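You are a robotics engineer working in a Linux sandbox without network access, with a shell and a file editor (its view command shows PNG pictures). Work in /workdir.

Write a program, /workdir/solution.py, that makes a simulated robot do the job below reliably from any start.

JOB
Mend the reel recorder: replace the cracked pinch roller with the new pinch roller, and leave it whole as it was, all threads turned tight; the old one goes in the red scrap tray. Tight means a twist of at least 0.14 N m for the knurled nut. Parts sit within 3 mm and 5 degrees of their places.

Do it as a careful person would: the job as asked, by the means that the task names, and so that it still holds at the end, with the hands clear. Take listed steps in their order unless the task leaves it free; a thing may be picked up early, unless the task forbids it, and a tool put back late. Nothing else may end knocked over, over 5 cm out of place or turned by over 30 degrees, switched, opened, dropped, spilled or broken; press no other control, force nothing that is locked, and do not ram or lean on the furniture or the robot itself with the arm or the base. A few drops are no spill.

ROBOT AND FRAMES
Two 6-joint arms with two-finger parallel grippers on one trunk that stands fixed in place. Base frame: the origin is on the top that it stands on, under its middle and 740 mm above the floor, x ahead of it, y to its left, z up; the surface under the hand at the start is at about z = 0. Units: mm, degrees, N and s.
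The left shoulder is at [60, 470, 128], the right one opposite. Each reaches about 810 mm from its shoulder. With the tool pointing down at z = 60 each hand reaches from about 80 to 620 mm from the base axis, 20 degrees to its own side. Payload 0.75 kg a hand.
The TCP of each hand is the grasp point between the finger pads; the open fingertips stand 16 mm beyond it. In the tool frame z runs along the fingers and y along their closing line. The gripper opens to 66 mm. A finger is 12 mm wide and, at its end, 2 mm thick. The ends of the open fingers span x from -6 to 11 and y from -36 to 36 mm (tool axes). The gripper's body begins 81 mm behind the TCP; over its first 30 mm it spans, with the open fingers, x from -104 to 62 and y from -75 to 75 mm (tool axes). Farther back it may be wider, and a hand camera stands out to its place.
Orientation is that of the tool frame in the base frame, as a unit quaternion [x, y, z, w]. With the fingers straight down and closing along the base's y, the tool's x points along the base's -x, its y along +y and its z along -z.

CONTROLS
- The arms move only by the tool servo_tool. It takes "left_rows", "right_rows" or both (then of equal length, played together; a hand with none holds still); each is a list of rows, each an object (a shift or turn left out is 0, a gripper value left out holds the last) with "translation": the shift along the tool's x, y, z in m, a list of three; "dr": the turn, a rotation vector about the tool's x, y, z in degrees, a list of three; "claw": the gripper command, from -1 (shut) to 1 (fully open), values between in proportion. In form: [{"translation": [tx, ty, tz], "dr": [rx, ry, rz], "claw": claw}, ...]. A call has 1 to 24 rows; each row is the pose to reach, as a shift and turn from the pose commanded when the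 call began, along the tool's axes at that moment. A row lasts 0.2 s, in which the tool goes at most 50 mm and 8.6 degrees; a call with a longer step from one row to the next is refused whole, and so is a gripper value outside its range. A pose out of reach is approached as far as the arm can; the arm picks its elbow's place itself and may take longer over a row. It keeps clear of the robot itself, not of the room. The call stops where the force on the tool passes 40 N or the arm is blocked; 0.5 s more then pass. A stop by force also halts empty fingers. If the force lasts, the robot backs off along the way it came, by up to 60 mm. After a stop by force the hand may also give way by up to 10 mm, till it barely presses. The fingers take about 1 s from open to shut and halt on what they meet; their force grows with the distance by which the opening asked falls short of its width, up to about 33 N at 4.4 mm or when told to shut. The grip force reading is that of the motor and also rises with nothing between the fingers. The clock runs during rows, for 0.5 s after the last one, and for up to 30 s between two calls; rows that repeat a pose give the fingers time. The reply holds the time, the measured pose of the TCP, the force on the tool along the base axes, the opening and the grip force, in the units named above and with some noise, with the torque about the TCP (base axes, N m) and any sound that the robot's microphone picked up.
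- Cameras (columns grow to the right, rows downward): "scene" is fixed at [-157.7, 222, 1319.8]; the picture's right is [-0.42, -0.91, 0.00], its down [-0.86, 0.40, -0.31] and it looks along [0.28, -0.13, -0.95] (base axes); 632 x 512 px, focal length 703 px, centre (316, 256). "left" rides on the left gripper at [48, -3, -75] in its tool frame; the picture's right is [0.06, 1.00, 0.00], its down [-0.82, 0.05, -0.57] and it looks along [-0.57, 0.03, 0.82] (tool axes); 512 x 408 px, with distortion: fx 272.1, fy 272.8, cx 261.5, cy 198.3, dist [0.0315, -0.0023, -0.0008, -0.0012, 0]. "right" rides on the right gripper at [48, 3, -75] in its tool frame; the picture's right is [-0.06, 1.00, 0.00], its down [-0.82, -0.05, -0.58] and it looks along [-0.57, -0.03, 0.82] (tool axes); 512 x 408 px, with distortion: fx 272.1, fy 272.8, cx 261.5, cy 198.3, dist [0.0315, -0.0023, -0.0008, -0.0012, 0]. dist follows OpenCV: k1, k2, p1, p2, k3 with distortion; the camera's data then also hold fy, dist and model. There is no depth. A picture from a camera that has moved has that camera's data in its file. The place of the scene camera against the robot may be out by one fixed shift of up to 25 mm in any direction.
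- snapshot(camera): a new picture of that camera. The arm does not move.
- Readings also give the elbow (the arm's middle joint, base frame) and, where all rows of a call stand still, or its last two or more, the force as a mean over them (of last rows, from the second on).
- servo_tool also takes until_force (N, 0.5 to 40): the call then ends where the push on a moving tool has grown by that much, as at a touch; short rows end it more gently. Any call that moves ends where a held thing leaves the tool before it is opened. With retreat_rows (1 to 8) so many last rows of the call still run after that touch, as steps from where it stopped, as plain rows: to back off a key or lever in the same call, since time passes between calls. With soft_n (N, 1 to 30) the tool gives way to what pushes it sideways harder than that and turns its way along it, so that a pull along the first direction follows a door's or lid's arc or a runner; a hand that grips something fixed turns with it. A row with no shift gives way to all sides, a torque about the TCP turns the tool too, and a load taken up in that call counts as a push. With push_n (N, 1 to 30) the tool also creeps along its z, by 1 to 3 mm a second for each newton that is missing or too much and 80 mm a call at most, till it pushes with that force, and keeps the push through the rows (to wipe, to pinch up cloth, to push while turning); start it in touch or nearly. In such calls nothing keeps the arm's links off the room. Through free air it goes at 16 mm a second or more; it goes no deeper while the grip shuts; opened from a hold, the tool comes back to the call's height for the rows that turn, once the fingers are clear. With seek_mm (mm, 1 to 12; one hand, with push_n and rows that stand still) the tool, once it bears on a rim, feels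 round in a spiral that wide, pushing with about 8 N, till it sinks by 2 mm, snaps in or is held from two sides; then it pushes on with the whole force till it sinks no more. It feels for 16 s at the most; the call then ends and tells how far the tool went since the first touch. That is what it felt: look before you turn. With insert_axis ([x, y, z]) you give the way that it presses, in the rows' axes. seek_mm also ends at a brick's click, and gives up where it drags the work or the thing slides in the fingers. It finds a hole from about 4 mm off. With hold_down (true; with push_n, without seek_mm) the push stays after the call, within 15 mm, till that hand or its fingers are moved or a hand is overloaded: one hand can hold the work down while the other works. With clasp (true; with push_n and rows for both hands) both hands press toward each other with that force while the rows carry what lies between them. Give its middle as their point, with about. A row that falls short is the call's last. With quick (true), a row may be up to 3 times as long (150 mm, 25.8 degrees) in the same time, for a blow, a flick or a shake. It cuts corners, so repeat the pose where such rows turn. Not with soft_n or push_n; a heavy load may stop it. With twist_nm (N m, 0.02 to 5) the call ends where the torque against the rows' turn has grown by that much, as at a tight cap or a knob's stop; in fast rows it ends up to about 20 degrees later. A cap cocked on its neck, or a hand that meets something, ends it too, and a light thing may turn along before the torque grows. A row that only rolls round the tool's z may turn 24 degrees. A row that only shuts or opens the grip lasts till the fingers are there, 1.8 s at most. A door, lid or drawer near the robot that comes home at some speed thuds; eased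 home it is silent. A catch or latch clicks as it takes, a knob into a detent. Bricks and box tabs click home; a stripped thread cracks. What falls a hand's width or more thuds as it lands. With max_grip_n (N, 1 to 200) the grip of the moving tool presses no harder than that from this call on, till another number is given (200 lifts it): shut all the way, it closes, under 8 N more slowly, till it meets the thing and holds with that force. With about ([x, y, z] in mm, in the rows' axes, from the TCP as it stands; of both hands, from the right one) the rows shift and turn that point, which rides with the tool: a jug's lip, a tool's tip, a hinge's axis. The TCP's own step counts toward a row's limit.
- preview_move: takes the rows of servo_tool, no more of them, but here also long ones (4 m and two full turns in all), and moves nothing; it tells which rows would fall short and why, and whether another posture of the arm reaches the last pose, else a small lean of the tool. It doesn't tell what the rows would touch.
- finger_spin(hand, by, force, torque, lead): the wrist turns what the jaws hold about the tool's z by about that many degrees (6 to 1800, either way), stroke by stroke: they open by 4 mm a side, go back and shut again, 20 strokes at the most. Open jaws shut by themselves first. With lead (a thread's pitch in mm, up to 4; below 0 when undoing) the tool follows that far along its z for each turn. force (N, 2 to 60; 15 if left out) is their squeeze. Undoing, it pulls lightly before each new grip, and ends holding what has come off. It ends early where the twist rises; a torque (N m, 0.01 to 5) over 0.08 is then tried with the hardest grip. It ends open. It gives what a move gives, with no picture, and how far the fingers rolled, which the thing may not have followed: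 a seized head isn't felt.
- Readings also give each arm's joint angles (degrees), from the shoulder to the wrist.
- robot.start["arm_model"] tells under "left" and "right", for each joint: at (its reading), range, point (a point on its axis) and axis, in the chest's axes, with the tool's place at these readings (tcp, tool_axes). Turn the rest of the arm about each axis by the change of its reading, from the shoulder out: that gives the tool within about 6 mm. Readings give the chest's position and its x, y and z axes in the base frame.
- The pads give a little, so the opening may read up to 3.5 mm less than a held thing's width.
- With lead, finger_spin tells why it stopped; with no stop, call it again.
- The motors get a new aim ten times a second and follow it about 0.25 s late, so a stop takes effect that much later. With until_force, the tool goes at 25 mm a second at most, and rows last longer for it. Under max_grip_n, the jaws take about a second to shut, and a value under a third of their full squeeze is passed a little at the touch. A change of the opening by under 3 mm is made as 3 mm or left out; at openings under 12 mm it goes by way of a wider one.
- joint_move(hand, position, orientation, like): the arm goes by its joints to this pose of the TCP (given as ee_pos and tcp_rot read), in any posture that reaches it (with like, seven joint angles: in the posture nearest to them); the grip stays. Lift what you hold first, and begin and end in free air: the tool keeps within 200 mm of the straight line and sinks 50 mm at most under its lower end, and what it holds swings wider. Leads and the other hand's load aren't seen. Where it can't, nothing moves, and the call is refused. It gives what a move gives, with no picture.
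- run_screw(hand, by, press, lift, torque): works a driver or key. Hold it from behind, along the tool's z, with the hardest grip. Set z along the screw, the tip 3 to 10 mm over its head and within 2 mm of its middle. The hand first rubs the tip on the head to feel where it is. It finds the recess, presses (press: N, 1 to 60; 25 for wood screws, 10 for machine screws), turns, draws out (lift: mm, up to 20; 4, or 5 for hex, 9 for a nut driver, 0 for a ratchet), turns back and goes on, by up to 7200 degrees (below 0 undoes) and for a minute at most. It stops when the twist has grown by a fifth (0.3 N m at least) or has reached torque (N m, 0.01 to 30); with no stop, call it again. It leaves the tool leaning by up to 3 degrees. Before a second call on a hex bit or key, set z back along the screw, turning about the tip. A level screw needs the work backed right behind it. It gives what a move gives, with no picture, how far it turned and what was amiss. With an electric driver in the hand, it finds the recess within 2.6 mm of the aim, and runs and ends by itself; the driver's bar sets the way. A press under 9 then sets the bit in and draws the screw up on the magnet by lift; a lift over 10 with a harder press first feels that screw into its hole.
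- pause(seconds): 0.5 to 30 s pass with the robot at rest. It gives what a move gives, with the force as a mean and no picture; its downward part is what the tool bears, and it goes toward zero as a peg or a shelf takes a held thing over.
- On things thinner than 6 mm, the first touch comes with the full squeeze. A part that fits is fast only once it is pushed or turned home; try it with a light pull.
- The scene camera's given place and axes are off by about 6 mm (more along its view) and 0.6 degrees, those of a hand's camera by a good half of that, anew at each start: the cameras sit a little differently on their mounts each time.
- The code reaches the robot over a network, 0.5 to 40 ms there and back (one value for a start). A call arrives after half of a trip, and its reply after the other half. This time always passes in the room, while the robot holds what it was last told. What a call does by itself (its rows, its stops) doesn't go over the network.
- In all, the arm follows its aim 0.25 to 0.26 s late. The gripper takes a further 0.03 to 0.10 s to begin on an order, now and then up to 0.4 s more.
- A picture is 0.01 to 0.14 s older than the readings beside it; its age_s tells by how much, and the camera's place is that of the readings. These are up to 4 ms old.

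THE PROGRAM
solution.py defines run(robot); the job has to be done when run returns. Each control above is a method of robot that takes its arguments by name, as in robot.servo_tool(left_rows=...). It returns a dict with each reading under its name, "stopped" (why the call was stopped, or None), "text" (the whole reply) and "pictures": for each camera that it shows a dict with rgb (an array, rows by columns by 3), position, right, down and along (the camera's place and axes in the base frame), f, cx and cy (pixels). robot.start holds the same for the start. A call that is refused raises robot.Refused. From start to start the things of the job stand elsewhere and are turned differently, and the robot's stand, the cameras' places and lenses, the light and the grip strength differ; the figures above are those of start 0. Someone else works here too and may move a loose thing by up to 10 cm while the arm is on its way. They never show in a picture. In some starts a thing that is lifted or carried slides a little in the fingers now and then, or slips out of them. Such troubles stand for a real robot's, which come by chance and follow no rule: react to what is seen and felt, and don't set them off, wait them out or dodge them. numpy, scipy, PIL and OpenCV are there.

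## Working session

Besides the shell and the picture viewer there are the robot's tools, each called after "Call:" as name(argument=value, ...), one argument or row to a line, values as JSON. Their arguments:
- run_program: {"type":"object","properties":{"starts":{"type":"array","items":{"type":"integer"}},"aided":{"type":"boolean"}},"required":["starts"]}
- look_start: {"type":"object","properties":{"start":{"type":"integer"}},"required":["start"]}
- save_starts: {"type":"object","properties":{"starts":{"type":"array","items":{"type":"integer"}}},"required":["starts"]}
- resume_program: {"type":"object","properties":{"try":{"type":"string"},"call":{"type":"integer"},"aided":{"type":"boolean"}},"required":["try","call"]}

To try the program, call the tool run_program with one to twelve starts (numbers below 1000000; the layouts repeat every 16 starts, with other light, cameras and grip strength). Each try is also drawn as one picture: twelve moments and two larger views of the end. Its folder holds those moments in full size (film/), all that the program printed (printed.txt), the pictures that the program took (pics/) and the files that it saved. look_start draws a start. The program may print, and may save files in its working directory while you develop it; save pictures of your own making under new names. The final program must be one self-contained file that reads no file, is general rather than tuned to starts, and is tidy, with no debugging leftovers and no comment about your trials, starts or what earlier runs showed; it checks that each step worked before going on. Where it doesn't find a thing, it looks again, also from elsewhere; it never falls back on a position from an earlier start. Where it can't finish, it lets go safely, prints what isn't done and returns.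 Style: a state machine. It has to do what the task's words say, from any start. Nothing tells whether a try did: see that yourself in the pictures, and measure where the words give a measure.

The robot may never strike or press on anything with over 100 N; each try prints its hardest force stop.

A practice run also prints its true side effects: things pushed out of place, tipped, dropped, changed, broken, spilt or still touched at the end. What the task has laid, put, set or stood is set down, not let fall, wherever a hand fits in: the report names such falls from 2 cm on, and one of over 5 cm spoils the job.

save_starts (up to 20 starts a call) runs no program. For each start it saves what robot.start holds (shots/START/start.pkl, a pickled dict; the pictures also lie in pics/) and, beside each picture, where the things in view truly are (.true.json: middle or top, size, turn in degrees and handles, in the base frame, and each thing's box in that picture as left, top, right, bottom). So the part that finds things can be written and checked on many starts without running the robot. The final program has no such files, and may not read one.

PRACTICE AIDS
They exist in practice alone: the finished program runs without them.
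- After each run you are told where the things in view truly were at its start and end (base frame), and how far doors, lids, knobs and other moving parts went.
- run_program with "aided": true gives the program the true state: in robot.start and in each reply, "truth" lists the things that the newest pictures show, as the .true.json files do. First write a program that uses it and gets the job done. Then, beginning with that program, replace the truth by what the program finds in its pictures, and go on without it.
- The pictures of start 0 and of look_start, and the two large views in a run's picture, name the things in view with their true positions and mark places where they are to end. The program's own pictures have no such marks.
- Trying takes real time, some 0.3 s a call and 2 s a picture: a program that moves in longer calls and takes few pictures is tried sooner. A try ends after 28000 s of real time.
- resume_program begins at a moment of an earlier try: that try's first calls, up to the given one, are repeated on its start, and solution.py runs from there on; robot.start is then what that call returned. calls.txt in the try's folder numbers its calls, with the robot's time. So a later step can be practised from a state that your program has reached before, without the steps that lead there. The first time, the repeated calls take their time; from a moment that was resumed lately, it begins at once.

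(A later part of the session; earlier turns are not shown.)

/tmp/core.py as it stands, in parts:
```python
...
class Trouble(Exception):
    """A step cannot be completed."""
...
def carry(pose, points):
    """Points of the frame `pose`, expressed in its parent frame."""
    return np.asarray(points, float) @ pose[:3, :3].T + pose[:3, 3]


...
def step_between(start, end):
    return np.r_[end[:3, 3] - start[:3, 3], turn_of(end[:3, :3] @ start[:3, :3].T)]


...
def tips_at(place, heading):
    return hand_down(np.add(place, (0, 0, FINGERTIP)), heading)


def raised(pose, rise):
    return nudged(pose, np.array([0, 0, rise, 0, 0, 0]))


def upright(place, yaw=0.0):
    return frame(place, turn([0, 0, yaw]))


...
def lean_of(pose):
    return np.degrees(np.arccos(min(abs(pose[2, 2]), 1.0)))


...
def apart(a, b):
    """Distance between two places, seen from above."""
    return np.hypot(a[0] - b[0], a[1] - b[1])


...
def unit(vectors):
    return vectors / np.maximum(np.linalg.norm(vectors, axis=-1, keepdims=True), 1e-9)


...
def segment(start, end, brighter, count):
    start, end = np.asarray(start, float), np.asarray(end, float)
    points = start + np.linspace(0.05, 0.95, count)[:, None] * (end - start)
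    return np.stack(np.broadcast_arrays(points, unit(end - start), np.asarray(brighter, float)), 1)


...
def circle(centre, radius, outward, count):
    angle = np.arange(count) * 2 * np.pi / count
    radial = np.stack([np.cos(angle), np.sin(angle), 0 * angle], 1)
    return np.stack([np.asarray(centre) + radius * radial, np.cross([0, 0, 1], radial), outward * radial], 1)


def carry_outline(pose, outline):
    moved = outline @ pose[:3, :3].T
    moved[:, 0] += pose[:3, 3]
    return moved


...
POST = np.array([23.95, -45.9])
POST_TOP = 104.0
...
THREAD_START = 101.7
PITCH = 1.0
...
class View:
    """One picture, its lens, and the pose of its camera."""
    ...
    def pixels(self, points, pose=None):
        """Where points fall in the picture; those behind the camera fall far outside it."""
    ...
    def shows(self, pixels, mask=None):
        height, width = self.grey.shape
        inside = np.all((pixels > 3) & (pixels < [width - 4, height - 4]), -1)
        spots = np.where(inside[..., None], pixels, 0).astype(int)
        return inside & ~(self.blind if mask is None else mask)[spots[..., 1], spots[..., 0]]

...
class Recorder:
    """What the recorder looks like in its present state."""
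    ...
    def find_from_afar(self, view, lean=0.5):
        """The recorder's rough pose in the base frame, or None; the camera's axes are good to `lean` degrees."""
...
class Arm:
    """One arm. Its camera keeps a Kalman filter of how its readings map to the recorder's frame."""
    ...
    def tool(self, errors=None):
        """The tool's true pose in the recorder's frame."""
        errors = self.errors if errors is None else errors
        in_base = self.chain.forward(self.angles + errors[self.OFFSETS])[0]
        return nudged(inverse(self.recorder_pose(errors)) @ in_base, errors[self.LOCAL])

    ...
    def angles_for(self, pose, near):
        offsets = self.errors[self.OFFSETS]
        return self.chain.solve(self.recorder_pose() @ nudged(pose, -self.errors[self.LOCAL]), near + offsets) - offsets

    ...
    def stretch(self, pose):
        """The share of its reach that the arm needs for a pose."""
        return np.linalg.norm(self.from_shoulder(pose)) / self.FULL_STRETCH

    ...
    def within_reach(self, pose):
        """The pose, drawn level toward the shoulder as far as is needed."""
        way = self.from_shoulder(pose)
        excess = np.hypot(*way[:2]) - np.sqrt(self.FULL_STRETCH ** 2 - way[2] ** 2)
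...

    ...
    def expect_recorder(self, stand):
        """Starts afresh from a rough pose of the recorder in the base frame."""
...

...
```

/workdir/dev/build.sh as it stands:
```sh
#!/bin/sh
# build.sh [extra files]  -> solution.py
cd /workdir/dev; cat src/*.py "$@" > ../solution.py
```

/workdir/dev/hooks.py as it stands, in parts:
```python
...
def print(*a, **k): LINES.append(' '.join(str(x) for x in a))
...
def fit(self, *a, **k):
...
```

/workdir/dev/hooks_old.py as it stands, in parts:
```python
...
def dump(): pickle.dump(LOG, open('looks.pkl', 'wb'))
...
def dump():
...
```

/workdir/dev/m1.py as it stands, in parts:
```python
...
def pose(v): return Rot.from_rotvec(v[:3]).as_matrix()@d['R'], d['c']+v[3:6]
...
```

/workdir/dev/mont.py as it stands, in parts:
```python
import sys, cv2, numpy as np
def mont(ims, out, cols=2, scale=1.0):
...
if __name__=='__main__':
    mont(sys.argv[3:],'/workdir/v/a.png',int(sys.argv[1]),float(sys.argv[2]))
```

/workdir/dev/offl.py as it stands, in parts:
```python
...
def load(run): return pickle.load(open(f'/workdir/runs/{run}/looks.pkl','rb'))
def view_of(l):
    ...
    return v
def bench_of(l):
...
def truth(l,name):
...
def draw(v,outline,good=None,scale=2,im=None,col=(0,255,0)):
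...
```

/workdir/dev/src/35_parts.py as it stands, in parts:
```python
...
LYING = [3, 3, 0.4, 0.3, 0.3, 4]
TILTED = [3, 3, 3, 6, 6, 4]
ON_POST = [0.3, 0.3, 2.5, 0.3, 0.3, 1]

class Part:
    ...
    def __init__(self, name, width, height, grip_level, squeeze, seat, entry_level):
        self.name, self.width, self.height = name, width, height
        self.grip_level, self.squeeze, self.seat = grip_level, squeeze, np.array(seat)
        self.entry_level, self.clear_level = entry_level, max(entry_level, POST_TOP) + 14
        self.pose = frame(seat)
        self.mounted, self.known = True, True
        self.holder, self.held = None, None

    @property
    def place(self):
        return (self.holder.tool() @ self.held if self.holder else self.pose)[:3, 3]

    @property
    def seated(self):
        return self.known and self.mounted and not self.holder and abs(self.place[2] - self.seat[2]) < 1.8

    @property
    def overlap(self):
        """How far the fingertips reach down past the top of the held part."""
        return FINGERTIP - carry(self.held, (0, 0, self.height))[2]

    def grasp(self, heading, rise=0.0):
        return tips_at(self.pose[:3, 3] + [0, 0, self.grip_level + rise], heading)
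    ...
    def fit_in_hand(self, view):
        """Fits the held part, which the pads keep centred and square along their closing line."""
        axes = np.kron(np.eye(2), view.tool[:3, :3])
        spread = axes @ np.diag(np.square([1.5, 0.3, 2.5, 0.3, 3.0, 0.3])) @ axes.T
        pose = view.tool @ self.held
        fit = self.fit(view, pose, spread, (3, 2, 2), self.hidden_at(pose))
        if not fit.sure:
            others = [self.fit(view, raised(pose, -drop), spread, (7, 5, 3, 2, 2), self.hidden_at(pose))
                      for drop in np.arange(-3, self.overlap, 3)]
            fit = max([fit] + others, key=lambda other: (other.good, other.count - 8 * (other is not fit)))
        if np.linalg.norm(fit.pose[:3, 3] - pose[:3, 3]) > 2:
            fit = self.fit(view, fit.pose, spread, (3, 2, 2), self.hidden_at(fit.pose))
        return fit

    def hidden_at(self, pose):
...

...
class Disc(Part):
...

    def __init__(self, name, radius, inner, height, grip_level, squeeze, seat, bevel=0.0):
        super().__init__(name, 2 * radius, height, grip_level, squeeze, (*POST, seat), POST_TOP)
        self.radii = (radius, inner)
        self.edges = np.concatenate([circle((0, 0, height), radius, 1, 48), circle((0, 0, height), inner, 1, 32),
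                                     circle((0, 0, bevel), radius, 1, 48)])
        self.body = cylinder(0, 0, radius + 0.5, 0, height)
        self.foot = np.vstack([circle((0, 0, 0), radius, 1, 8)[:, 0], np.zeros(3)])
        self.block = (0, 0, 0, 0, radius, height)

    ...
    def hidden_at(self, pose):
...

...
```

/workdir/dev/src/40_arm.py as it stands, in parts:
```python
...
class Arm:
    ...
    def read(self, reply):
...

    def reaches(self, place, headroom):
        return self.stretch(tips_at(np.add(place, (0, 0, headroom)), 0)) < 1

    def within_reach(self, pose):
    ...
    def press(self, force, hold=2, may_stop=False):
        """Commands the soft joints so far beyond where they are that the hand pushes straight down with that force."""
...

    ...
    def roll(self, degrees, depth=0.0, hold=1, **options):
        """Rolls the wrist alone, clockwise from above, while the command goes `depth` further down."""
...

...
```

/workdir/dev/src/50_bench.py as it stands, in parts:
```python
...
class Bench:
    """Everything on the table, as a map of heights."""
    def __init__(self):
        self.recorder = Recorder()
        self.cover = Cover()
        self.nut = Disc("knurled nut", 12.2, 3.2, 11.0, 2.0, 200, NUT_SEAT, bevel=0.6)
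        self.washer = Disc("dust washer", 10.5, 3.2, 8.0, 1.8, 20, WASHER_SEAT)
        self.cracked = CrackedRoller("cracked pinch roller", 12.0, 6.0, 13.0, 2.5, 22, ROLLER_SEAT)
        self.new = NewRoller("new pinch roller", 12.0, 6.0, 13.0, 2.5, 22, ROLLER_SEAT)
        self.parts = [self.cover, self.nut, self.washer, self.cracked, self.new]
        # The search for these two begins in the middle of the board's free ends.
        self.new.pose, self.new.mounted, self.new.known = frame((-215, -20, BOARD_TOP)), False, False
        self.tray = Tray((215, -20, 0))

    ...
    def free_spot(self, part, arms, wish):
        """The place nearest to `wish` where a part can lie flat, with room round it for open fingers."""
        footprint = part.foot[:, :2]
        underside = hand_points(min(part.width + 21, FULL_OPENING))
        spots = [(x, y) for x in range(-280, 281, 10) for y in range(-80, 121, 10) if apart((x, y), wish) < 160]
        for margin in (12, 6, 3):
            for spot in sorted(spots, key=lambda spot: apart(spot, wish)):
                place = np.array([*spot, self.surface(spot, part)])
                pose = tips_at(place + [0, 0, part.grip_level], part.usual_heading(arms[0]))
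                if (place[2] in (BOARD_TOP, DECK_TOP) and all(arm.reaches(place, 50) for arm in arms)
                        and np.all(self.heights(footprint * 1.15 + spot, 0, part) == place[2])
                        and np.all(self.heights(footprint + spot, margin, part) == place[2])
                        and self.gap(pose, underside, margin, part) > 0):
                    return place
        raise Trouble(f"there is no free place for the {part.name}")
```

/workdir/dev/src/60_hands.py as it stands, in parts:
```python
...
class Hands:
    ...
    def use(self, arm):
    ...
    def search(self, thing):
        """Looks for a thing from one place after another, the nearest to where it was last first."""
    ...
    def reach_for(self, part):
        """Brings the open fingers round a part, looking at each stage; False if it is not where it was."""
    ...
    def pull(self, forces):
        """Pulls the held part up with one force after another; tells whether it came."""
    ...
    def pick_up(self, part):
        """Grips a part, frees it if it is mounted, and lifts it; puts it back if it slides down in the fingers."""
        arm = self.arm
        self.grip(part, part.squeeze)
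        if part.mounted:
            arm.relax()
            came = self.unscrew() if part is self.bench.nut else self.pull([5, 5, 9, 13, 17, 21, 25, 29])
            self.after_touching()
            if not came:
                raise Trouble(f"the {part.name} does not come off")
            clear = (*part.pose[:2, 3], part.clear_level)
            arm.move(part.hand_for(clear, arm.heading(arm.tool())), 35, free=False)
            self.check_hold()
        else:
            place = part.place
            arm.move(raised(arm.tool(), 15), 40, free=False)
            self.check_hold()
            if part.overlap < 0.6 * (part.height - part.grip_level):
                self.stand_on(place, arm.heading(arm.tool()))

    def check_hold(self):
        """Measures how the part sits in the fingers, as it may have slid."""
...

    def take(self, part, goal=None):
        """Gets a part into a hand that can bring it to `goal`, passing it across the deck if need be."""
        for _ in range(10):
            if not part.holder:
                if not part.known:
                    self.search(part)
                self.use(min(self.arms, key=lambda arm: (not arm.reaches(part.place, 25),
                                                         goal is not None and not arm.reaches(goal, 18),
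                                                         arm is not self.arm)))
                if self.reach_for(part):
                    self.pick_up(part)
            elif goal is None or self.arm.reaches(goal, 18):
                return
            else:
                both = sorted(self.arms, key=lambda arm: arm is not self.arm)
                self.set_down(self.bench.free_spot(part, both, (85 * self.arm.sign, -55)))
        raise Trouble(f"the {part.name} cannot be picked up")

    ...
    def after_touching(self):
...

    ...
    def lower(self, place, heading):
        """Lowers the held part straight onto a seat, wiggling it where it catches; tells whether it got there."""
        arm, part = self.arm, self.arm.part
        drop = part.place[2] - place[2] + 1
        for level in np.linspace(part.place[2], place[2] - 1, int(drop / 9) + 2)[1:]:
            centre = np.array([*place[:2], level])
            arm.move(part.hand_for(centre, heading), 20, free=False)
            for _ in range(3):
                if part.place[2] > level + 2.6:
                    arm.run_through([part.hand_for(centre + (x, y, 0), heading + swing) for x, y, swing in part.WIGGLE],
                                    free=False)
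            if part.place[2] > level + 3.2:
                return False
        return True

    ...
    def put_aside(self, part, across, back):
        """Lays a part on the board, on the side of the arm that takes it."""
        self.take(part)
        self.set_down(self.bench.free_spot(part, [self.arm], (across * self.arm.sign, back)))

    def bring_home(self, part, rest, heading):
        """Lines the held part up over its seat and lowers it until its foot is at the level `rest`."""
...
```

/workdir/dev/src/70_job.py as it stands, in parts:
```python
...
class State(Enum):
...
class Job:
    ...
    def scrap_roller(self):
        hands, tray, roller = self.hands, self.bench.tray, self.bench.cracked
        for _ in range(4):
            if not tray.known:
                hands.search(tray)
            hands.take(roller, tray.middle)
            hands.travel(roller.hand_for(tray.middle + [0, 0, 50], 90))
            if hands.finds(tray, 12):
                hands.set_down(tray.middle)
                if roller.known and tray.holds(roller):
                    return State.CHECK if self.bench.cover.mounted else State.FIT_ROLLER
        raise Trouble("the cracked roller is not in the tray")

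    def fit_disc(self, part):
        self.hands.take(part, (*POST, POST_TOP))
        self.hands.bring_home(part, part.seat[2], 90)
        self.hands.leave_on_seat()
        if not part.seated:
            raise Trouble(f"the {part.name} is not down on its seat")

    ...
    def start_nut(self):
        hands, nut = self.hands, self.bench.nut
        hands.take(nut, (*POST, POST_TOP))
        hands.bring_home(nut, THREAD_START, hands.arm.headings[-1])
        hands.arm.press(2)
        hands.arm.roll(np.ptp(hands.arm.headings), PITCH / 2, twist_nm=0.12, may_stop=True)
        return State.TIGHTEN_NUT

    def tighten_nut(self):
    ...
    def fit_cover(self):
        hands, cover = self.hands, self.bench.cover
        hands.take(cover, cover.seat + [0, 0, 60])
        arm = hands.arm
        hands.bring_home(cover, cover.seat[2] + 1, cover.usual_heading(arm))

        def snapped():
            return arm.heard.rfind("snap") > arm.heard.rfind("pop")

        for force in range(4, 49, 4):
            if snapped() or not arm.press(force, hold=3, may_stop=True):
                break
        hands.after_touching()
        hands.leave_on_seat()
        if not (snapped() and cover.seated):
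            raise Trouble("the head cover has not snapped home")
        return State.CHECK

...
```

```bash
cd /workdir/dev; grep -n -B8 -A10 "did not get hold" ../runs/025_start15/log.txt | cut -c1-170; python3 - <<'E'
import pickle, cv2, numpy as np
from mont import mont
from offl import *
ims=[]
for run,n in (('025_start18',292),('025_start18',299),('025_start14',367),('025_start14',379),('025_start13',320),('025_start13',322)):
    l={x['n']:x for x in load(run)}[n]; v=view_of(l); t=truth(l,'knurled nut')[0]
    p=v.pixels(t).astype(int); h=55
    im=np.ascontiguousarray(l['pic']['rgb'][...,::-1]); im=cv2.copyMakeBorder(im,h,h,h,h,0)
    c=cv2.resize(im[p[1]:p[1]+2*h,p[0]:p[0]+2*h],None,fx=4,fy=4,interpolation=cv2.INTER_CUBIC)
    cv2.putText(c,f'{run} {n}',(4,14),0,.5,(0,255,255),1); ims.append(c)
mont(ims,'/workdir/v/a.png',3,1.0)
E
```

```text
40-  #158 hand knurled ok d=[-0.6 -0.1  0.4 -0.  -1.  -0. ] n=54 s=0.71 fits=1 err [-0.7 -0.3 -0.5] tilt 0 open 22.2
41-  #161 hand knurled ok d=[-0.3 -0.   0.3  0.  -1.   0. ] n=72 s=0.95 fits=1 err [ 0.   0.3 -0.1] tilt 1 open 22.2
42-  #167 find knurled ok [200.6  29.5  11.6] n=83 s=0.86 fits=1 err [ 0.5  0.5 -0.9] tilt 0 cpu 0.0
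43-#167 t=231.1 remove_washer
44-  #171 find dust wa ok [ 23.9 -45.9  87.5] n=58 s=0.88 fits=1 err [-0.6 -0.7  0.5] tilt 0 cpu 0.0
45-  #173 find dust wa ok [ 23.9 -45.9  87.2] n=53 s=0.80 fits=1 err [-0.6 -0.7  0.2] tilt 0 cpu 0.0
46-  #175 find dust wa ok [ 23.9 -45.9  86.9] n=54 s=0.81 fits=1 err [-0.6 -0.7 -0.1] tilt 0 cpu 0.0
47-  #176 grip dust wa open 22.6 force 19.0 held [-0.2  0.  15.3]
48:Trouble in the step 'lift off the dust washer': the fingers did not get hold of the dust washer.
49-#179 t=244.4 remove_washer
50-  #181 find dust wa ok [ 23.9 -45.9  86.5] n=65 s=0.93 fits=6 err [-0.7  0.3 -0.5] tilt 0 cpu 0.1
51-  #184 find dust wa ok [ 23.9 -45.9  87. ] n=59 s=0.89 fits=1 err [-0.7  0.3 -0. ] tilt 0 cpu 0.0
52-  #186 find dust wa ok [ 23.9 -45.9  87. ] n=53 s=0.79 fits=1 err [-0.7  0.3 -0. ] tilt 0 cpu 0.0
53-  #191 find dust wa ok [ 23.9 -45.9  86.7] n=51 s=0.77 fits=1 err [-0.7  0.3 -0.3] tilt 0 cpu 0.0
54-  #192 grip dust wa open 20.0 force 16.9 held [ 0.4 -0.  18.9]
55-  #194 press -5 moved [-0.1  0.1  2.5] F [-0.7, -4.0, -8.7]
56-  #195 press -5 moved [-0.2 -0.2  2.7] F [-0.2, -2.9, -8.2]
57-  #197 hand dust wa ok d=[ 0.3 -0.  -0.5 -0.   0.5  0. ] n=67 s=0.86 fits=1 err [ 0.1 -0.8  0.2] tilt 0 open 20.0
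58-  #200 hand dust wa ok d=[-0.2  0.   0.1 -0.  -1.5 -0. ] n=68 s=0.87 fits=1 err [-0.3 -1.   0.1] tilt 1 open 20.0
```

View /workdir/v/a.png

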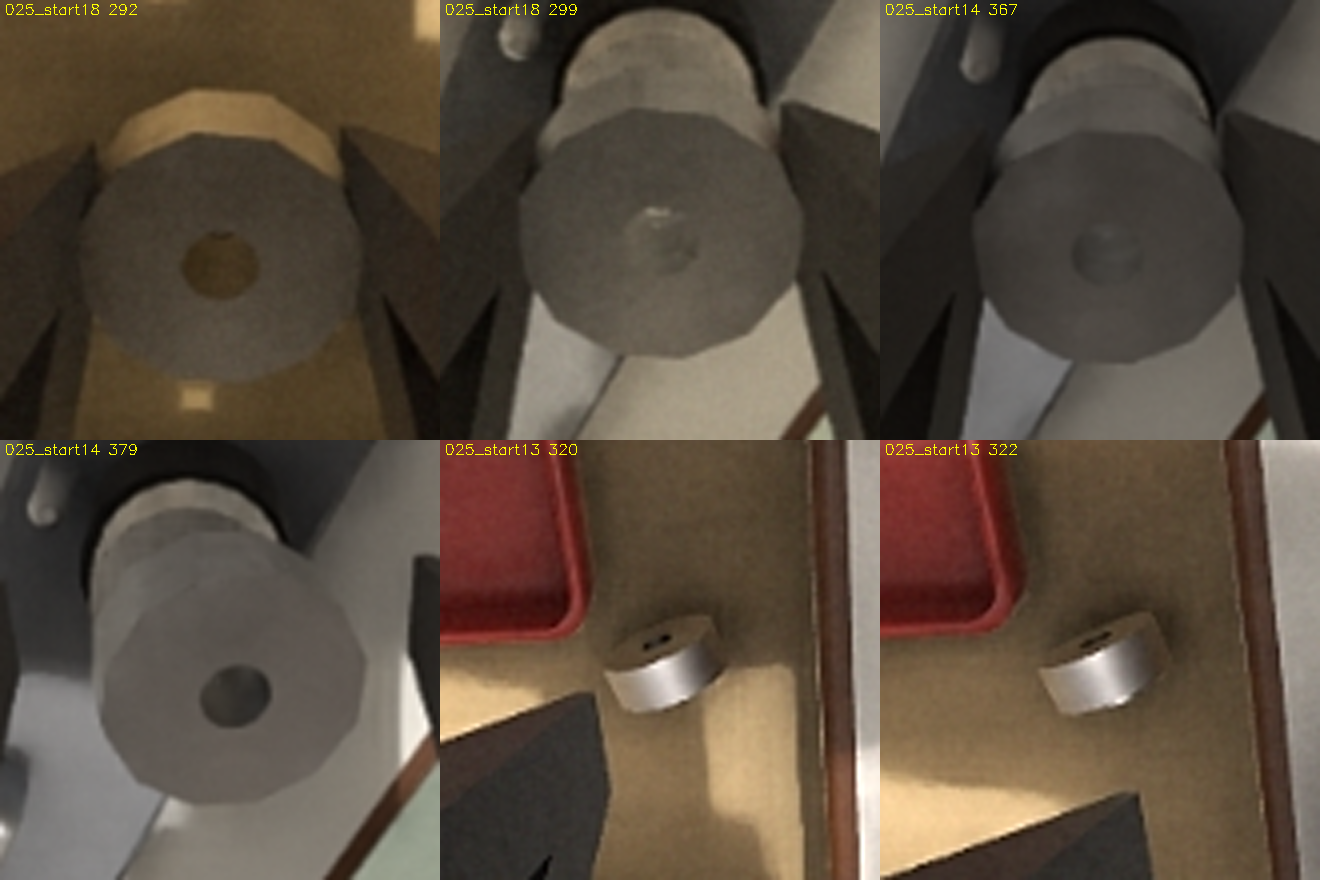

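```bash
cd /workdir/dev; cat > t_nut.py <<'E'
from offl import *
import glob
S=[]
for d in sorted(glob.glob('/workdir/runs/02[45]_*')):
    run=d.split('/')[-1]; first=True
    for l in load(run):
        p=l['parts']['knurled nut']
        if any(c[0]=='hand' and c[1]=='knurled nut' for c in l['calls']):
            l['run']=run; S.append(l)
pickle.dump(S,open('/tmp/nuts.pkl','wb')); print(len(S))
E
python3 t_nut.py; cat > t_nut2.py <<'E'
from offl import *
S=pickle.load(open('/tmp/nuts.pkl','rb'))
def polygon(r,z,per=4):
    a=np.radians(np.arange(13)*30); c=np.stack([r*np.cos(a),r*np.sin(a),0*a+z],1)
    out=[]
    for k in range(12):
        p,q=c[k],c[k+1]; m=unit((p+q)*[1,1,0]); out.append(segment(p+(q-p)*.12,q-(q-p)*.12,m,per))
    return np.concatenate(out)
def study(name,edges,yaws):
    R=[]
    for l in S:
        v=view_of(l); b=bench_of(l); nut=b.nut; nut.edges=edges; held=nut.held
        axes = np.kron(np.eye(2), v.tool[:3, :3]); spread = axes @ np.diag(np.square([1.5, 0.3, 2.5, 0.3, 3.0, 6])) @ axes.T
        fs=[nut.fit(v,v.tool@held@upright((0,0,0),y),spread,(3,2,2),nut.hidden_at(v.tool@held)) for y in yaws]
        f=max(fs,key=lambda f:f.count); t=truth(l,'knurled nut')
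        if t is None: continue
        e=(carry(f.pose,(0,0,5.5))-t[0])@v.tool[:3,:3]
        tilt=(np.degrees(f.pose[:3,2])@v.tool[:3,:3])[:2]
        R.append([*e,*tilt,t[1],lean_of(f.pose),f.count,f.share,l['tag']=='START_NUT' and apart(f.pose[:3,3],POST)<5])
    R=np.array(R,float)
    for k in (0,1):
        r=R[R[:,-1]==k]; print(name,k,len(r),'mean',r[:,:9].mean(0),'sd',r[:,:3].std(0),'tilt err %.2f'%np.sqrt(np.mean((r[:,5]-r[:,6])**2)))
study('circle',Bench().nut.edges,[0])
for r,h,foot in ((12.5,11,0),(12.5,11,.6),(12.4,11,0),(12.5,11,-.5)):
    study(f'poly {r} {h} {foot}',np.concatenate([polygon(r,h),circle((0,0,h),3.2,1,32),polygon(r,foot)]),[0,10,20])
E
python3 t_nut2.py
```

```text
91
circle 0 55 mean [-0.74 -0.08  0.8   1.27 -0.    0.89  1.18 64.16  0.85] sd [1.01 0.52 0.58] tilt err 1.40
circle 1 36 mean [-0.62 -0.05  0.46  1.35 -0.    1.67  0.62 51.69  0.68] sd [0.63 0.48 1.12] tilt err 1.20
poly 12.5 11 0 0 55 mean [-1.   -0.08  1.16  1.99 -0.03  0.89  1.74 65.56  0.87] sd [1.05 0.52 0.71] tilt err 1.91
poly 12.5 11 0 1 36 mean [-0.75 -0.05  0.6   1.73 -0.04  1.67  0.8  53.42  0.71] sd [0.69 0.47 1.52] tilt err 1.23
poly 12.5 11 0.6 0 55 mean [-0.75 -0.07  0.82  1.39 -0.04  0.89  1.28 66.29  0.88] sd [0.99 0.52 0.6 ] tilt err 1.47
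poly 12.5 11 0.6 1 36 mean [-0.63 -0.05  0.44  1.5  -0.03  1.67  0.62 54.36  0.73] sd [0.56 0.46 1.51] tilt err 1.25
poly 12.4 11 0 0 55 mean [-0.74 -0.07  0.69  2.23 -0.02  0.89  1.89 66.31  0.87] sd [1.   0.52 0.63] tilt err 2.02
poly 12.4 11 0 1 36 mean [-0.51 -0.03  0.19  2.07 -0.06  1.67  0.86 54.06  0.72] sd [0.72 0.47 1.25] tilt err 1.24
poly 12.5 11 -0.5 0 55 mean [-1.16 -0.08  1.36  2.36 -0.03  0.89  2.06 64.22  0.85] sd [1.12 0.52 0.85] tilt err 2.23
poly 12.5 11 -0.5 1 36 mean [-0.84 -0.04  0.72  1.95 -0.06  1.67  0.95 52.53  0.7 ] sd [0.75 0.47 1.51] tilt err 1.14
```

```bash
cd /workdir/runs; awk '/ scrap_roller/,/ fit_roller/' 025_start16/log.txt | cut -c1-170; grep "find red" 025_start16/log.txt
```

```text
#192 t=258.7 scrap_roller
  #196 find cracked ok [ 23.9 -45.9  73.9] n=85 s=1.00 fits=1 err [ 0.3  0.3 -0.6] tilt 0 cpu 0.0
  #198 find cracked ok [ 23.9 -45.9  73.7] n=79 s=0.96 fits=1 err [ 0.3  0.3 -0.8] tilt 0 cpu 0.0
  #200 find cracked ok [ 23.9 -45.9  73.7] n=73 s=0.87 fits=1 err [ 0.3  0.3 -0.8] tilt 0 cpu 0.0
  #201 grip cracked open 23.2 force 18.9 held [ 0.  0. 16.]
  #203 press -5 moved [-0.8  0.1  1.3] F [1.1, -0.1, -8.0]
  #204 press -5 moved [ 0.1 -0.2  0.8] F [-0.3, -6.6, -11.0]
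  #205 press -9 moved [-0.1  0.3  2.2] F [0.1, -4.4, -11.5]
  #207 hand cracked ok d=[-0.4 -0.   0.7 -0.   0.4  0. ] n=75 s=0.95 fits=1 err [ 0.4  1.1 -0.8] tilt 0 open 23.2
  #209 find red scr ok [221. -42.   0.] score=0.65 err [0.9 0.8 0. ] tilt 0 cpu 0.1
  #211 hand cracked ok d=[ 0.3 -0.  -0.8  0.  -0.4 -0. ] n=73 s=0.92 fits=1 err [-0.1  0.1 -0.4] tilt 1 open 23.2
  #217 find cracked ok [213.6 -41.6  15.8] n=98 s=0.99 fits=4 err [-1.3 -0.1 -0.7] tilt 0 cpu 0.2
#217 t=285.3 fit_roller
  #25 find red scr ok [222. -41.   0.] score=0.98 err [2.  0.8 0. ] tilt 0 cpu 0.1
  #209 find red scr ok [221. -42.   0.] score=0.65 err [0.9 0.8 0. ] tilt 0 cpu 0.1
  #445 find red scr ok [214. -41.   0.] score=0.86 err [2.1 0.9 0. ] tilt 0 cpu 0.1
```

```bash
cd /workdir/dev; sed -i '/^study(/,$d' t_nut2.py; cat >> t_nut2.py <<'E'
if __name__=='__main__':
  for r,h,foot,rf in ((12.3,11,1.2,12.3),(12.3,11,1.8,12.3),(12.2,11,1.5,12.2),(12.2,11,1.0,12.2),(12.1,11,1.5,12.1)):
    study(f'poly {r} {h} {foot}',np.concatenate([polygon(r,h),circle((0,0,h),3.2,1,32),polygon(rf,foot)]),[0,10,20])
  for r,h,foot,rf in ((12.0,11,1.2,12.),(12.0,11,1.8,12.),(11.9,11,1.5,11.9)):
    study(f'circ {r} {h} {foot}',np.concatenate([circle((0,0,h),r,1,48),circle((0,0,h),3.2,1,32),circle((0,0,foot),rf,1,48)]),[0])
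E
python3 t_nut2.py; python3 - <<'E'
from t_nut2 import *
from mont import mont
ims=[]
for l in [S[k] for k in (0,3,7,8,12,13)]:
    v=view_of(l); b=bench_of(l); nut=b.nut; nut.edges=np.concatenate([polygon(12.3,11),circle((0,0,11),3.2,1,32),polygon(12.3,1.5)]); held=nut.held
    axes = np.kron(np.eye(2), v.tool[:3, :3]); spread = axes @ np.diag(np.square([1.5, 0.3, 2.5, 0.3, 3.0, 6])) @ axes.T
    f=max([nut.fit(v,v.tool@held@upright((0,0,0),y),spread,(3,2,2),nut.hidden_at(v.tool@held)) for y in (0,10,20)],key=lambda f:f.count)
    im=draw(v,carry_outline(f.pose,nut.edges)[f.seen],f.matched[f.seen],scale=5); p=(v.pixels(carry(f.pose,(0,0,6)))*5).astype(int)
    ims.append(im[p[1]-220:p[1]+220,p[0]-220:p[0]+220].copy())
mont(ims,'/workdir/v/a.png',3,1.0)
E
```

```text
poly 12.3 11 1.2 0 55 mean [ 0.21 -0.04 -0.7   0.91 -0.02  0.89  0.97 66.76  0.89] sd [0.96 0.52 0.55] tilt err 1.15
poly 12.3 11 1.2 1 36 mean [ 0.22 -0.01 -0.88  1.16 -0.04  1.67  0.67 54.89  0.74] sd [0.59 0.46 1.13] tilt err 1.11
poly 12.3 11 1.8 0 55 mean [ 0.61 -0.03 -1.24  0.06 -0.01  0.89  0.83 66.36  0.89] sd [0.94 0.52 0.54] tilt err 0.56
poly 12.3 11 1.8 1 36 mean [ 0.55  0.   -1.32  0.46 -0.02  1.67  1.17 54.94  0.74] sd [0.56 0.46 1.09] tilt err 0.65
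poly 12.2 11 1.5 0 55 mean [ 0.71 -0.02 -1.49  0.62 -0.02  0.89  0.86 66.51  0.89] sd [0.95 0.52 0.54] tilt err 0.95
poly 12.2 11 1.5 1 36 mean [ 0.66  0.01 -1.57  1.03 -0.03  1.67  0.76 55.    0.74] sd [0.58 0.46 1.1 ] tilt err 1.02
poly 12.2 11 1.0 0 55 mean [ 0.39 -0.03 -1.06  1.3  -0.03  0.89  1.16 66.8   0.89] sd [0.96 0.52 0.57] tilt err 1.39
poly 12.2 11 1.0 1 36 mean [ 0.41  0.01 -1.24  1.55 -0.05  1.67  0.57 54.92  0.74] sd [0.6  0.46 1.14] tilt err 1.32
poly 12.1 11 1.5 0 55 mean [ 1.02 -0.01 -2.01  0.76 -0.02  0.89  0.88 66.62  0.89] sd [0.95 0.53 0.55] tilt err 1.05
poly 12.1 11 1.5 1 36 mean [ 0.94  0.03 -2.07  1.21 -0.04  1.67  0.69 55.03  0.74] sd [0.58 0.46 1.11] tilt err 1.14
circ 12.0 11 1.2 0 55 mean [ 0.15 -0.05 -0.61  0.91  0.    0.89  0.95 64.71  0.86] sd [0.98 0.52 0.56] tilt err 1.15
circ 12.0 11 1.2 1 36 mean [ 0.13 -0.02 -0.75  1.31  0.01  1.67  0.66 52.67  0.7 ] sd [0.6  0.47 1.11] tilt err 1.17
circ 12.0 11 1.8 0 55 mean [ 0.52 -0.04 -1.1   0.15  0.    0.89  0.81 63.98  0.86] sd [0.96 0.52 0.54] tilt err 0.62
circ 12.0 11 1.8 1 36 mean [ 0.43 -0.01 -1.15  0.65  0.01  1.67  1.03 52.39  0.7 ] sd [0.58 0.47 1.11] tilt err 0.82
circ 11.9 11 1.5 0 55 mean [ 0.62 -0.03 -1.34  0.67  0.    0.89  0.86 64.38  0.85] sd [0.97 0.52 0.55] tilt err 0.97
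circ 11.9 11 1.5 1 36 mean [ 0.55  0.   -1.42  1.18  0.01  1.67  0.72 52.97  0.7 ] sd [0.58 0.47 1.11] tilt err 1.11
```

View /workdir/v/a.png

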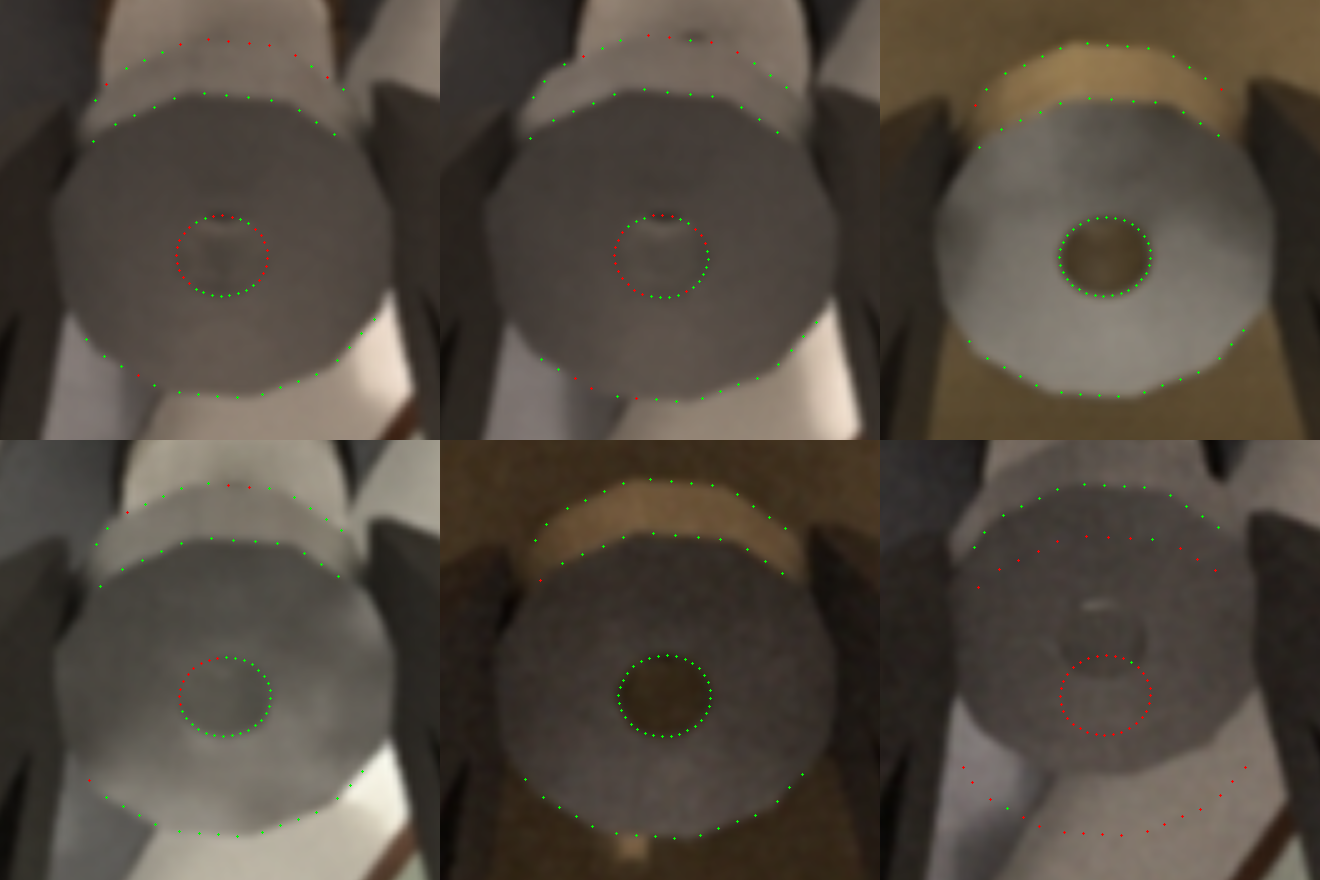

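```bash
cd /workdir/dev; python3 - <<'E'
from mont import mont
from offl import *
ims=[]
for run,lo in (('025_start13',320),('025_start18',307)):
    c=[]
    for l in load(run):
        if l['n']<lo: continue
        t=truth(l,'knurled nut')
        if t is None: continue
        v=view_of(l); p=v.pixels(t[0])
        if v.shows(p[None])[0] and (p>25).all() and (p<[487,383]).all(): c.append((np.linalg.norm(v.pose[:3,3]-t[0]),l,p.astype(int),t))
    print(run,len(c),c[0][3])
    seen=[]
    for d,l,p,t in sorted(c,key=lambda x:x[0]):
        e=l['pose'][:3,3]
        if any(np.linalg.norm(e-s)<30 for s in seen): continue
        seen.append(e); h=28
        im=np.ascontiguousarray(l['pic']['rgb'][...,::-1]); im=cv2.copyMakeBorder(im,h,h,h,h,0)
        k=cv2.resize(im[p[1]:p[1]+2*h,p[0]:p[0]+2*h],None,fx=5,fy=5,interpolation=cv2.INTER_CUBIC)
        cv2.putText(k,f'{run[-2:]} {l["n"]} {(e-t[0]).round()}',(4,14),0,.45,(0,255,255),1); ims.append(k)
        if len(seen)==8: break
mont(ims,'/workdir/v/a.png',4,1.0)
E
```

```text
025_start13 28 (array([159.87,   6.58,  24.  ]), 90, -163.0)
025_start18 4 (array([  -9.49, -144.19,   12.  ]), 90, -72.0)
```

View /workdir/v/a.png

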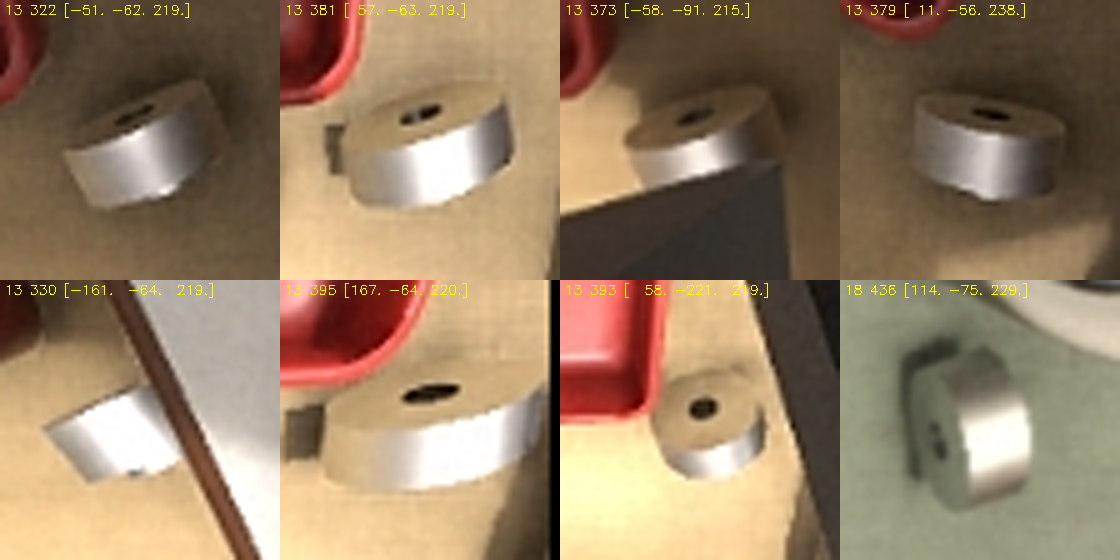

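```bash
cd /workdir/dev; cat > t_roll.py <<'E'
from offl import *
import glob
class R: pass
for s in range(16):
    st=pickle.load(open(f'/workdir/shots/{s}/start.pkl','rb')); r=R(); r.start=st
    rec=Recorder(); stand=rec.find_from_afar(View(st['pictures']['scene'])); out=[]
    for side in ('right','left'):
        a=Arm(r,side,rec); a.expect_recorder(stand); q=a.angles
        q=a.angles_for(a.within_reach(tips_at((*POST,104),a.headings.mean())),q); js=[]
        for sg in (-1,1):
            p=q
            for h in range(0,91,15): p=a.angles_for(a.within_reach(tips_at((*POST,104),a.headings.mean()+sg*h)),p)
            js.append(p[5])
        out.append((side,np.round(js),round(a.stretch(tips_at((*POST,122),0)),2),round(a.stretch(tips_at((0,-43,135),0)),2)))
    print(s,out)
print(st['arm_model']['right']['range'])
E
python3 t_roll.py
```

```text
0 [('right', array([145., -35.]), np.float64(0.88), np.float64(0.93)), ('left', array([-52., 128.]), np.float64(0.89), np.float64(0.86))]
1 [('right', array([137., -43.]), np.float64(0.77), np.float64(0.82)), ('left', array([-40., 140.]), np.float64(0.99), np.float64(0.96))]
2 [('right', array([138., -42.]), np.float64(0.8), np.float64(0.84)), ('left', array([-42., 138.]), np.float64(0.96), np.float64(0.94))]
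3 [('right', array([119., -61.]), np.float64(0.86), np.float64(0.9)), ('left', array([-37., 143.]), np.float64(0.95), np.float64(0.92))]
4 [('right', array([127., -53.]), np.float64(0.82), np.float64(0.87)), ('left', array([-44., 136.]), np.float64(0.98), np.float64(0.95))]
5 [('right', array([123., -57.]), np.float64(0.76), np.float64(0.8)), ('left', array([-35., 145.]), np.float64(1.03), np.float64(1.0))]
6 [('right', array([143., -37.]), np.float64(0.77), np.float64(0.82)), ('left', array([-46., 134.]), np.float64(0.99), np.float64(0.96))]
7 [('right', array([126., -54.]), np.float64(0.89), np.float64(0.93)), ('left', array([-34., 145.]), np.float64(0.88), np.float64(0.86))]
8 [('right', array([116., -64.]), np.float64(0.83), np.float64(0.87)), ('left', array([-34., 146.]), np.float64(0.98), np.float64(0.95))]
9 [('right', array([142., -37.]), np.float64(0.85), np.float64(0.9)), ('left', array([-45., 135.]), np.float64(0.9), np.float64(0.88))]
10 [('right', array([135., -45.]), np.float64(0.87), np.float64(0.91)), ('left', array([-47., 133.]), np.float64(0.92), np.float64(0.89))]
11 [('right', array([132., -48.]), np.float64(0.84), np.float64(0.89)), ('left', array([-56., 124.]), np.float64(1.0), np.float64(0.98))]
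12 [('right', array([119., -61.]), np.float64(0.98), np.float64(1.02)), ('left', array([-36., 144.]), np.float64(0.83), np.float64(0.8))]
13 [('right', array([142., -38.]), np.float64(0.89), np.float64(0.94)), ('left', array([-42., 137.]), np.float64(0.86), np.float64(0.83))]
14 [('right', array([118., -62.]), np.float64(0.79), np.float64(0.84)), ('left', array([-36., 144.]), np.float64(1.02), np.float64(0.99))]
15 [('right', array([139., -41.]), np.float64(0.83), np.float64(0.87)), ('left', array([-43., 137.]), np.float64(0.93), np.float64(0.91))]
[[-175.0, 175.0], [-104.0, 70.0], [0.0, 0.0], [2.0, 178.0], [-175.0, 175.0], [-105.0, 126.0], [-175.0, 175.0]]
```

```bash
cd /workdir/dev; cp -r src src_025; python3 - <<'E'
import re
def sub(f,a,b):
    s=open(f).read(); assert s.count(a)==1,(f,a,s.count(a)); open(f,'w').write(s.replace(a,b))
sub('src/50_bench.py','NUT_SEAT, bevel=0.6)','NUT_SEAT, boss=1.9)')
sub('src/35_parts.py','seat, bevel=0.0):','seat, boss=0.0):')
sub('src/35_parts.py','circle((0, 0, bevel), radius','circle((0, 0, boss), radius')
sub('src/35_parts.py','TILTED = [3, 3, 3, 6, 6, 4]\n','')
sub('src/35_parts.py','''        if not fit.sure:
            others = [self.fit(view, raised(pose, -drop), spread, (7, 5, 3, 2, 2), self.hidden_at(pose))
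                      for drop in np.arange(-3, self.overlap, 3)]
            fit = max([fit] + others, key=lambda other: (other.good, other.count - 8 * (other is not fit)))
        if np.linalg.norm(fit.pose[:3, 3] - pose[:3, 3]) > 2:
            fit = self.fit(view, fit.pose, spread, (3, 2, 2), self.hidden_at(fit.pose))
        return fit
''','''        if fit.sure and np.linalg.norm(fit.x[:3]) < 2:
            return fit
        others = [self.fit(view, raised(pose, -drop), spread, (7, 5, 3, 2, 2), self.hidden_at(pose))
                  for drop in np.arange(-3, self.overlap, 2)]
        fit = max([fit] + others, key=lambda other: (other.good, other.count - 5 * (other is not fit)))
        if np.linalg.norm(fit.pose[:3, 3] - pose[:3, 3]) > 2:
            fit = self.fit(view, fit.pose, spread, (3, 2, 2), self.hidden_at(fit.pose))
        return fit
''')
sub('src/35_parts.py','''    @property
    def overlap(self):''','''    @property
    def over_seat(self):
        """Where the fingertips are when they hold the part clear over its seat."""
        return np.array([*self.seat[:2], self.clear_level + self.grip_level])

    @property
    def overlap(self):''')
sub('src/40_arm.py','''    def reaches(self, place, headroom):
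        return self.stretch(tips_at(np.add(place, (0, 0, headroom)), 0)) < 1
''','''    def shortfall(self, place, headroom=4):
        """The share of its reach that the arm lacks to bring its fingertips to a place and somewhat over it."""
        return max(self.stretch(tips_at(np.add(place, (0, 0, headroom)), 0)) - 1, 0)
''')
sub('src/50_bench.py','all(arm.reaches(place, 50) for arm in arms)','not any(arm.shortfall(place, 50) for arm in arms)')
sub('src/60_hands.py','''    def take(self, part, goal=None):
        """Gets a part into a hand that can bring it to `goal`, passing it across the deck if need be."""
        for _ in range(10):
            if not part.holder:
                if not part.known:
                    self.search(part)
                self.use(min(self.arms, key=lambda arm: (not arm.reaches(part.place, 25),
                                                         goal is not None and not arm.reaches(goal, 18),
                                                         arm is not self.arm)))
                if self.reach_for(part):
                    self.pick_up(part)
            elif goal is None or self.arm.reaches(goal, 18):
                return
''','''    def take(self, part, goal):
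        """Gets a part into a hand whose fingertips can reach `goal`, passing it across the deck if need be."""
        for _ in range(10):
            if not part.holder:
                if not part.known:
                    self.search(part)
                self.use(min(self.arms, key=lambda arm: (arm.shortfall(part.place, 25), arm.shortfall(goal),
                                                         arm is not self.arm)))
                if self.reach_for(part):
                    self.pick_up(part)
            elif self.arm.shortfall(goal) == min(arm.shortfall(goal) for arm in self.arms):
                return
''')
sub('src/60_hands.py','''        self.take(part)
''','''        self.take(part, part.over_seat)
''')
sub('src/60_hands.py','if part.place[2] > level + 2.6:','if part.place[2] > level + 1.9:')
sub('src/60_hands.py','''            self.after_touching()
            if arrived:
                part.mounted = True
''','''            self.after_touching()
            self.check_hold()
            if arrived and apart(part.place, part.seat) < 2 and part.place[2] < rest + 1.8:
                part.mounted = True
''')
sub('src/70_job.py','hands.take(roller, tray.middle)','hands.take(roller, tray.middle + [0, 0, 15])')
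sub('src/70_job.py','self.hands.take(part, (*POST, POST_TOP))','self.hands.take(part, part.over_seat)')
sub('src/70_job.py','hands.take(cover, cover.seat + [0, 0, 60])','hands.take(cover, cover.over_seat)')
sub('src/70_job.py','''        hands, nut = self.hands, self.bench.nut
        hands.take(nut, (*POST, POST_TOP))
        hands.bring_home(nut, THREAD_START, hands.arm.headings[-1])
        hands.arm.press(2)
        hands.arm.roll(np.ptp(hands.arm.headings), PITCH / 2, twist_nm=0.12, may_stop=True)
        return State.TIGHTEN_NUT
''','''        """Gives the nut its first half turn; the fingers keep hold until a light pull shows that it has caught."""
        hands, nut = self.hands, self.bench.nut
        for _ in range(4):
            hands.take(nut, nut.over_seat)
            arm = hands.arm
            hands.bring_home(nut, THREAD_START, arm.headings[-1])
            arm.press(2)
            arm.roll(np.ptp(arm.headings), PITCH / 2, twist_nm=0.12, may_stop=True)
            if not hands.pull([4, 4]):
                return State.TIGHTEN_NUT
        raise Trouble("the nut does not catch on its thread")
''')
sub('src/70_job.py','''        for force in range(4, 49, 4):''','''        for force in range(4, 37, 4):''')
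E
cat > t_hand.py <<'E'
from offl import *
import glob
R={}
for d in sorted(glob.glob('/workdir/runs/%s_*'%sys.argv[1])):
    run=d.split('/')[-1]
    for l in load(run):
        for c in l['calls']:
            if c[0]!='hand': continue
            v=view_of(l); b=bench_of(l); p=[p for p in b.parts if p.name==c[1]][0]
            f=p.fit_in_hand(v); t=truth(l,p.name)
            if t is None: continue
            e=(carry(f.pose,(0,0,p.height/2))-t[0])@v.tool[:3,:3]; ch=step_between(c[3],f.pose)
            R.setdefault(p.name,[]).append([*e,lean_of(f.pose)-t[1]])
            if np.abs(ch[:3]).max()>1.5 or np.abs(e).max()>2.6 or not f.good: print(run,l['n'],p.name,f.good,f.count,'%.2f'%f.share,'err',e,'change',ch)
for k,r in R.items(): print(k,len(r),np.mean(r,0),np.std(r,0))
E
python3 t_hand.py '02[45]'
```

```text
024_start10 249 new pinch roller True 78 1.00 err [-2.68 -0.06  1.07] change [ 0.  0.  0.  0. -0. -0.]
025_start19 439 head cover True 149 0.99 err [-0.91  0.06  0.65] change [ 5.12  0.06  0.06  0.08 -0.02  0.01]
025_start21 165 knurled nut True 69 0.93 err [ 0.14 -0.42 -0.38] change [-0.07 -1.29  1.52 -2.02 -0.02 -0.  ]
025_start6 48 head cover True 141 0.94 err [0.55 3.29 0.23] change [ 0.  0.  0. -0. -0. -0.]
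025_start6 443 head cover True 142 0.95 err [-0.82  2.68 -0.5 ] change [ 0.  0.  0. -0.  0. -0.]
head cover 86 [-0.58  0.31  0.29  0.19] [0.62 0.85 0.37 0.41]
knurled nut 91 [ 0.   -0.05 -0.17 -0.04] [0.82 0.5  0.5  0.43]
dust washer 92 [ 0.17 -0.03 -0.13  0.23] [0.87 0.56 0.47 0.63]
cracked pinch roller 36 [0.05 0.1  0.25 0.23] [0.9  0.53 0.46 0.46]
new pinch roller 66 [-0.23 -0.05  0.59  0.22] [0.8  0.57 0.43 0.23]
```

```bash
cd /workdir/dev; ./build.sh hooks.py
```

```text
(no output)
```

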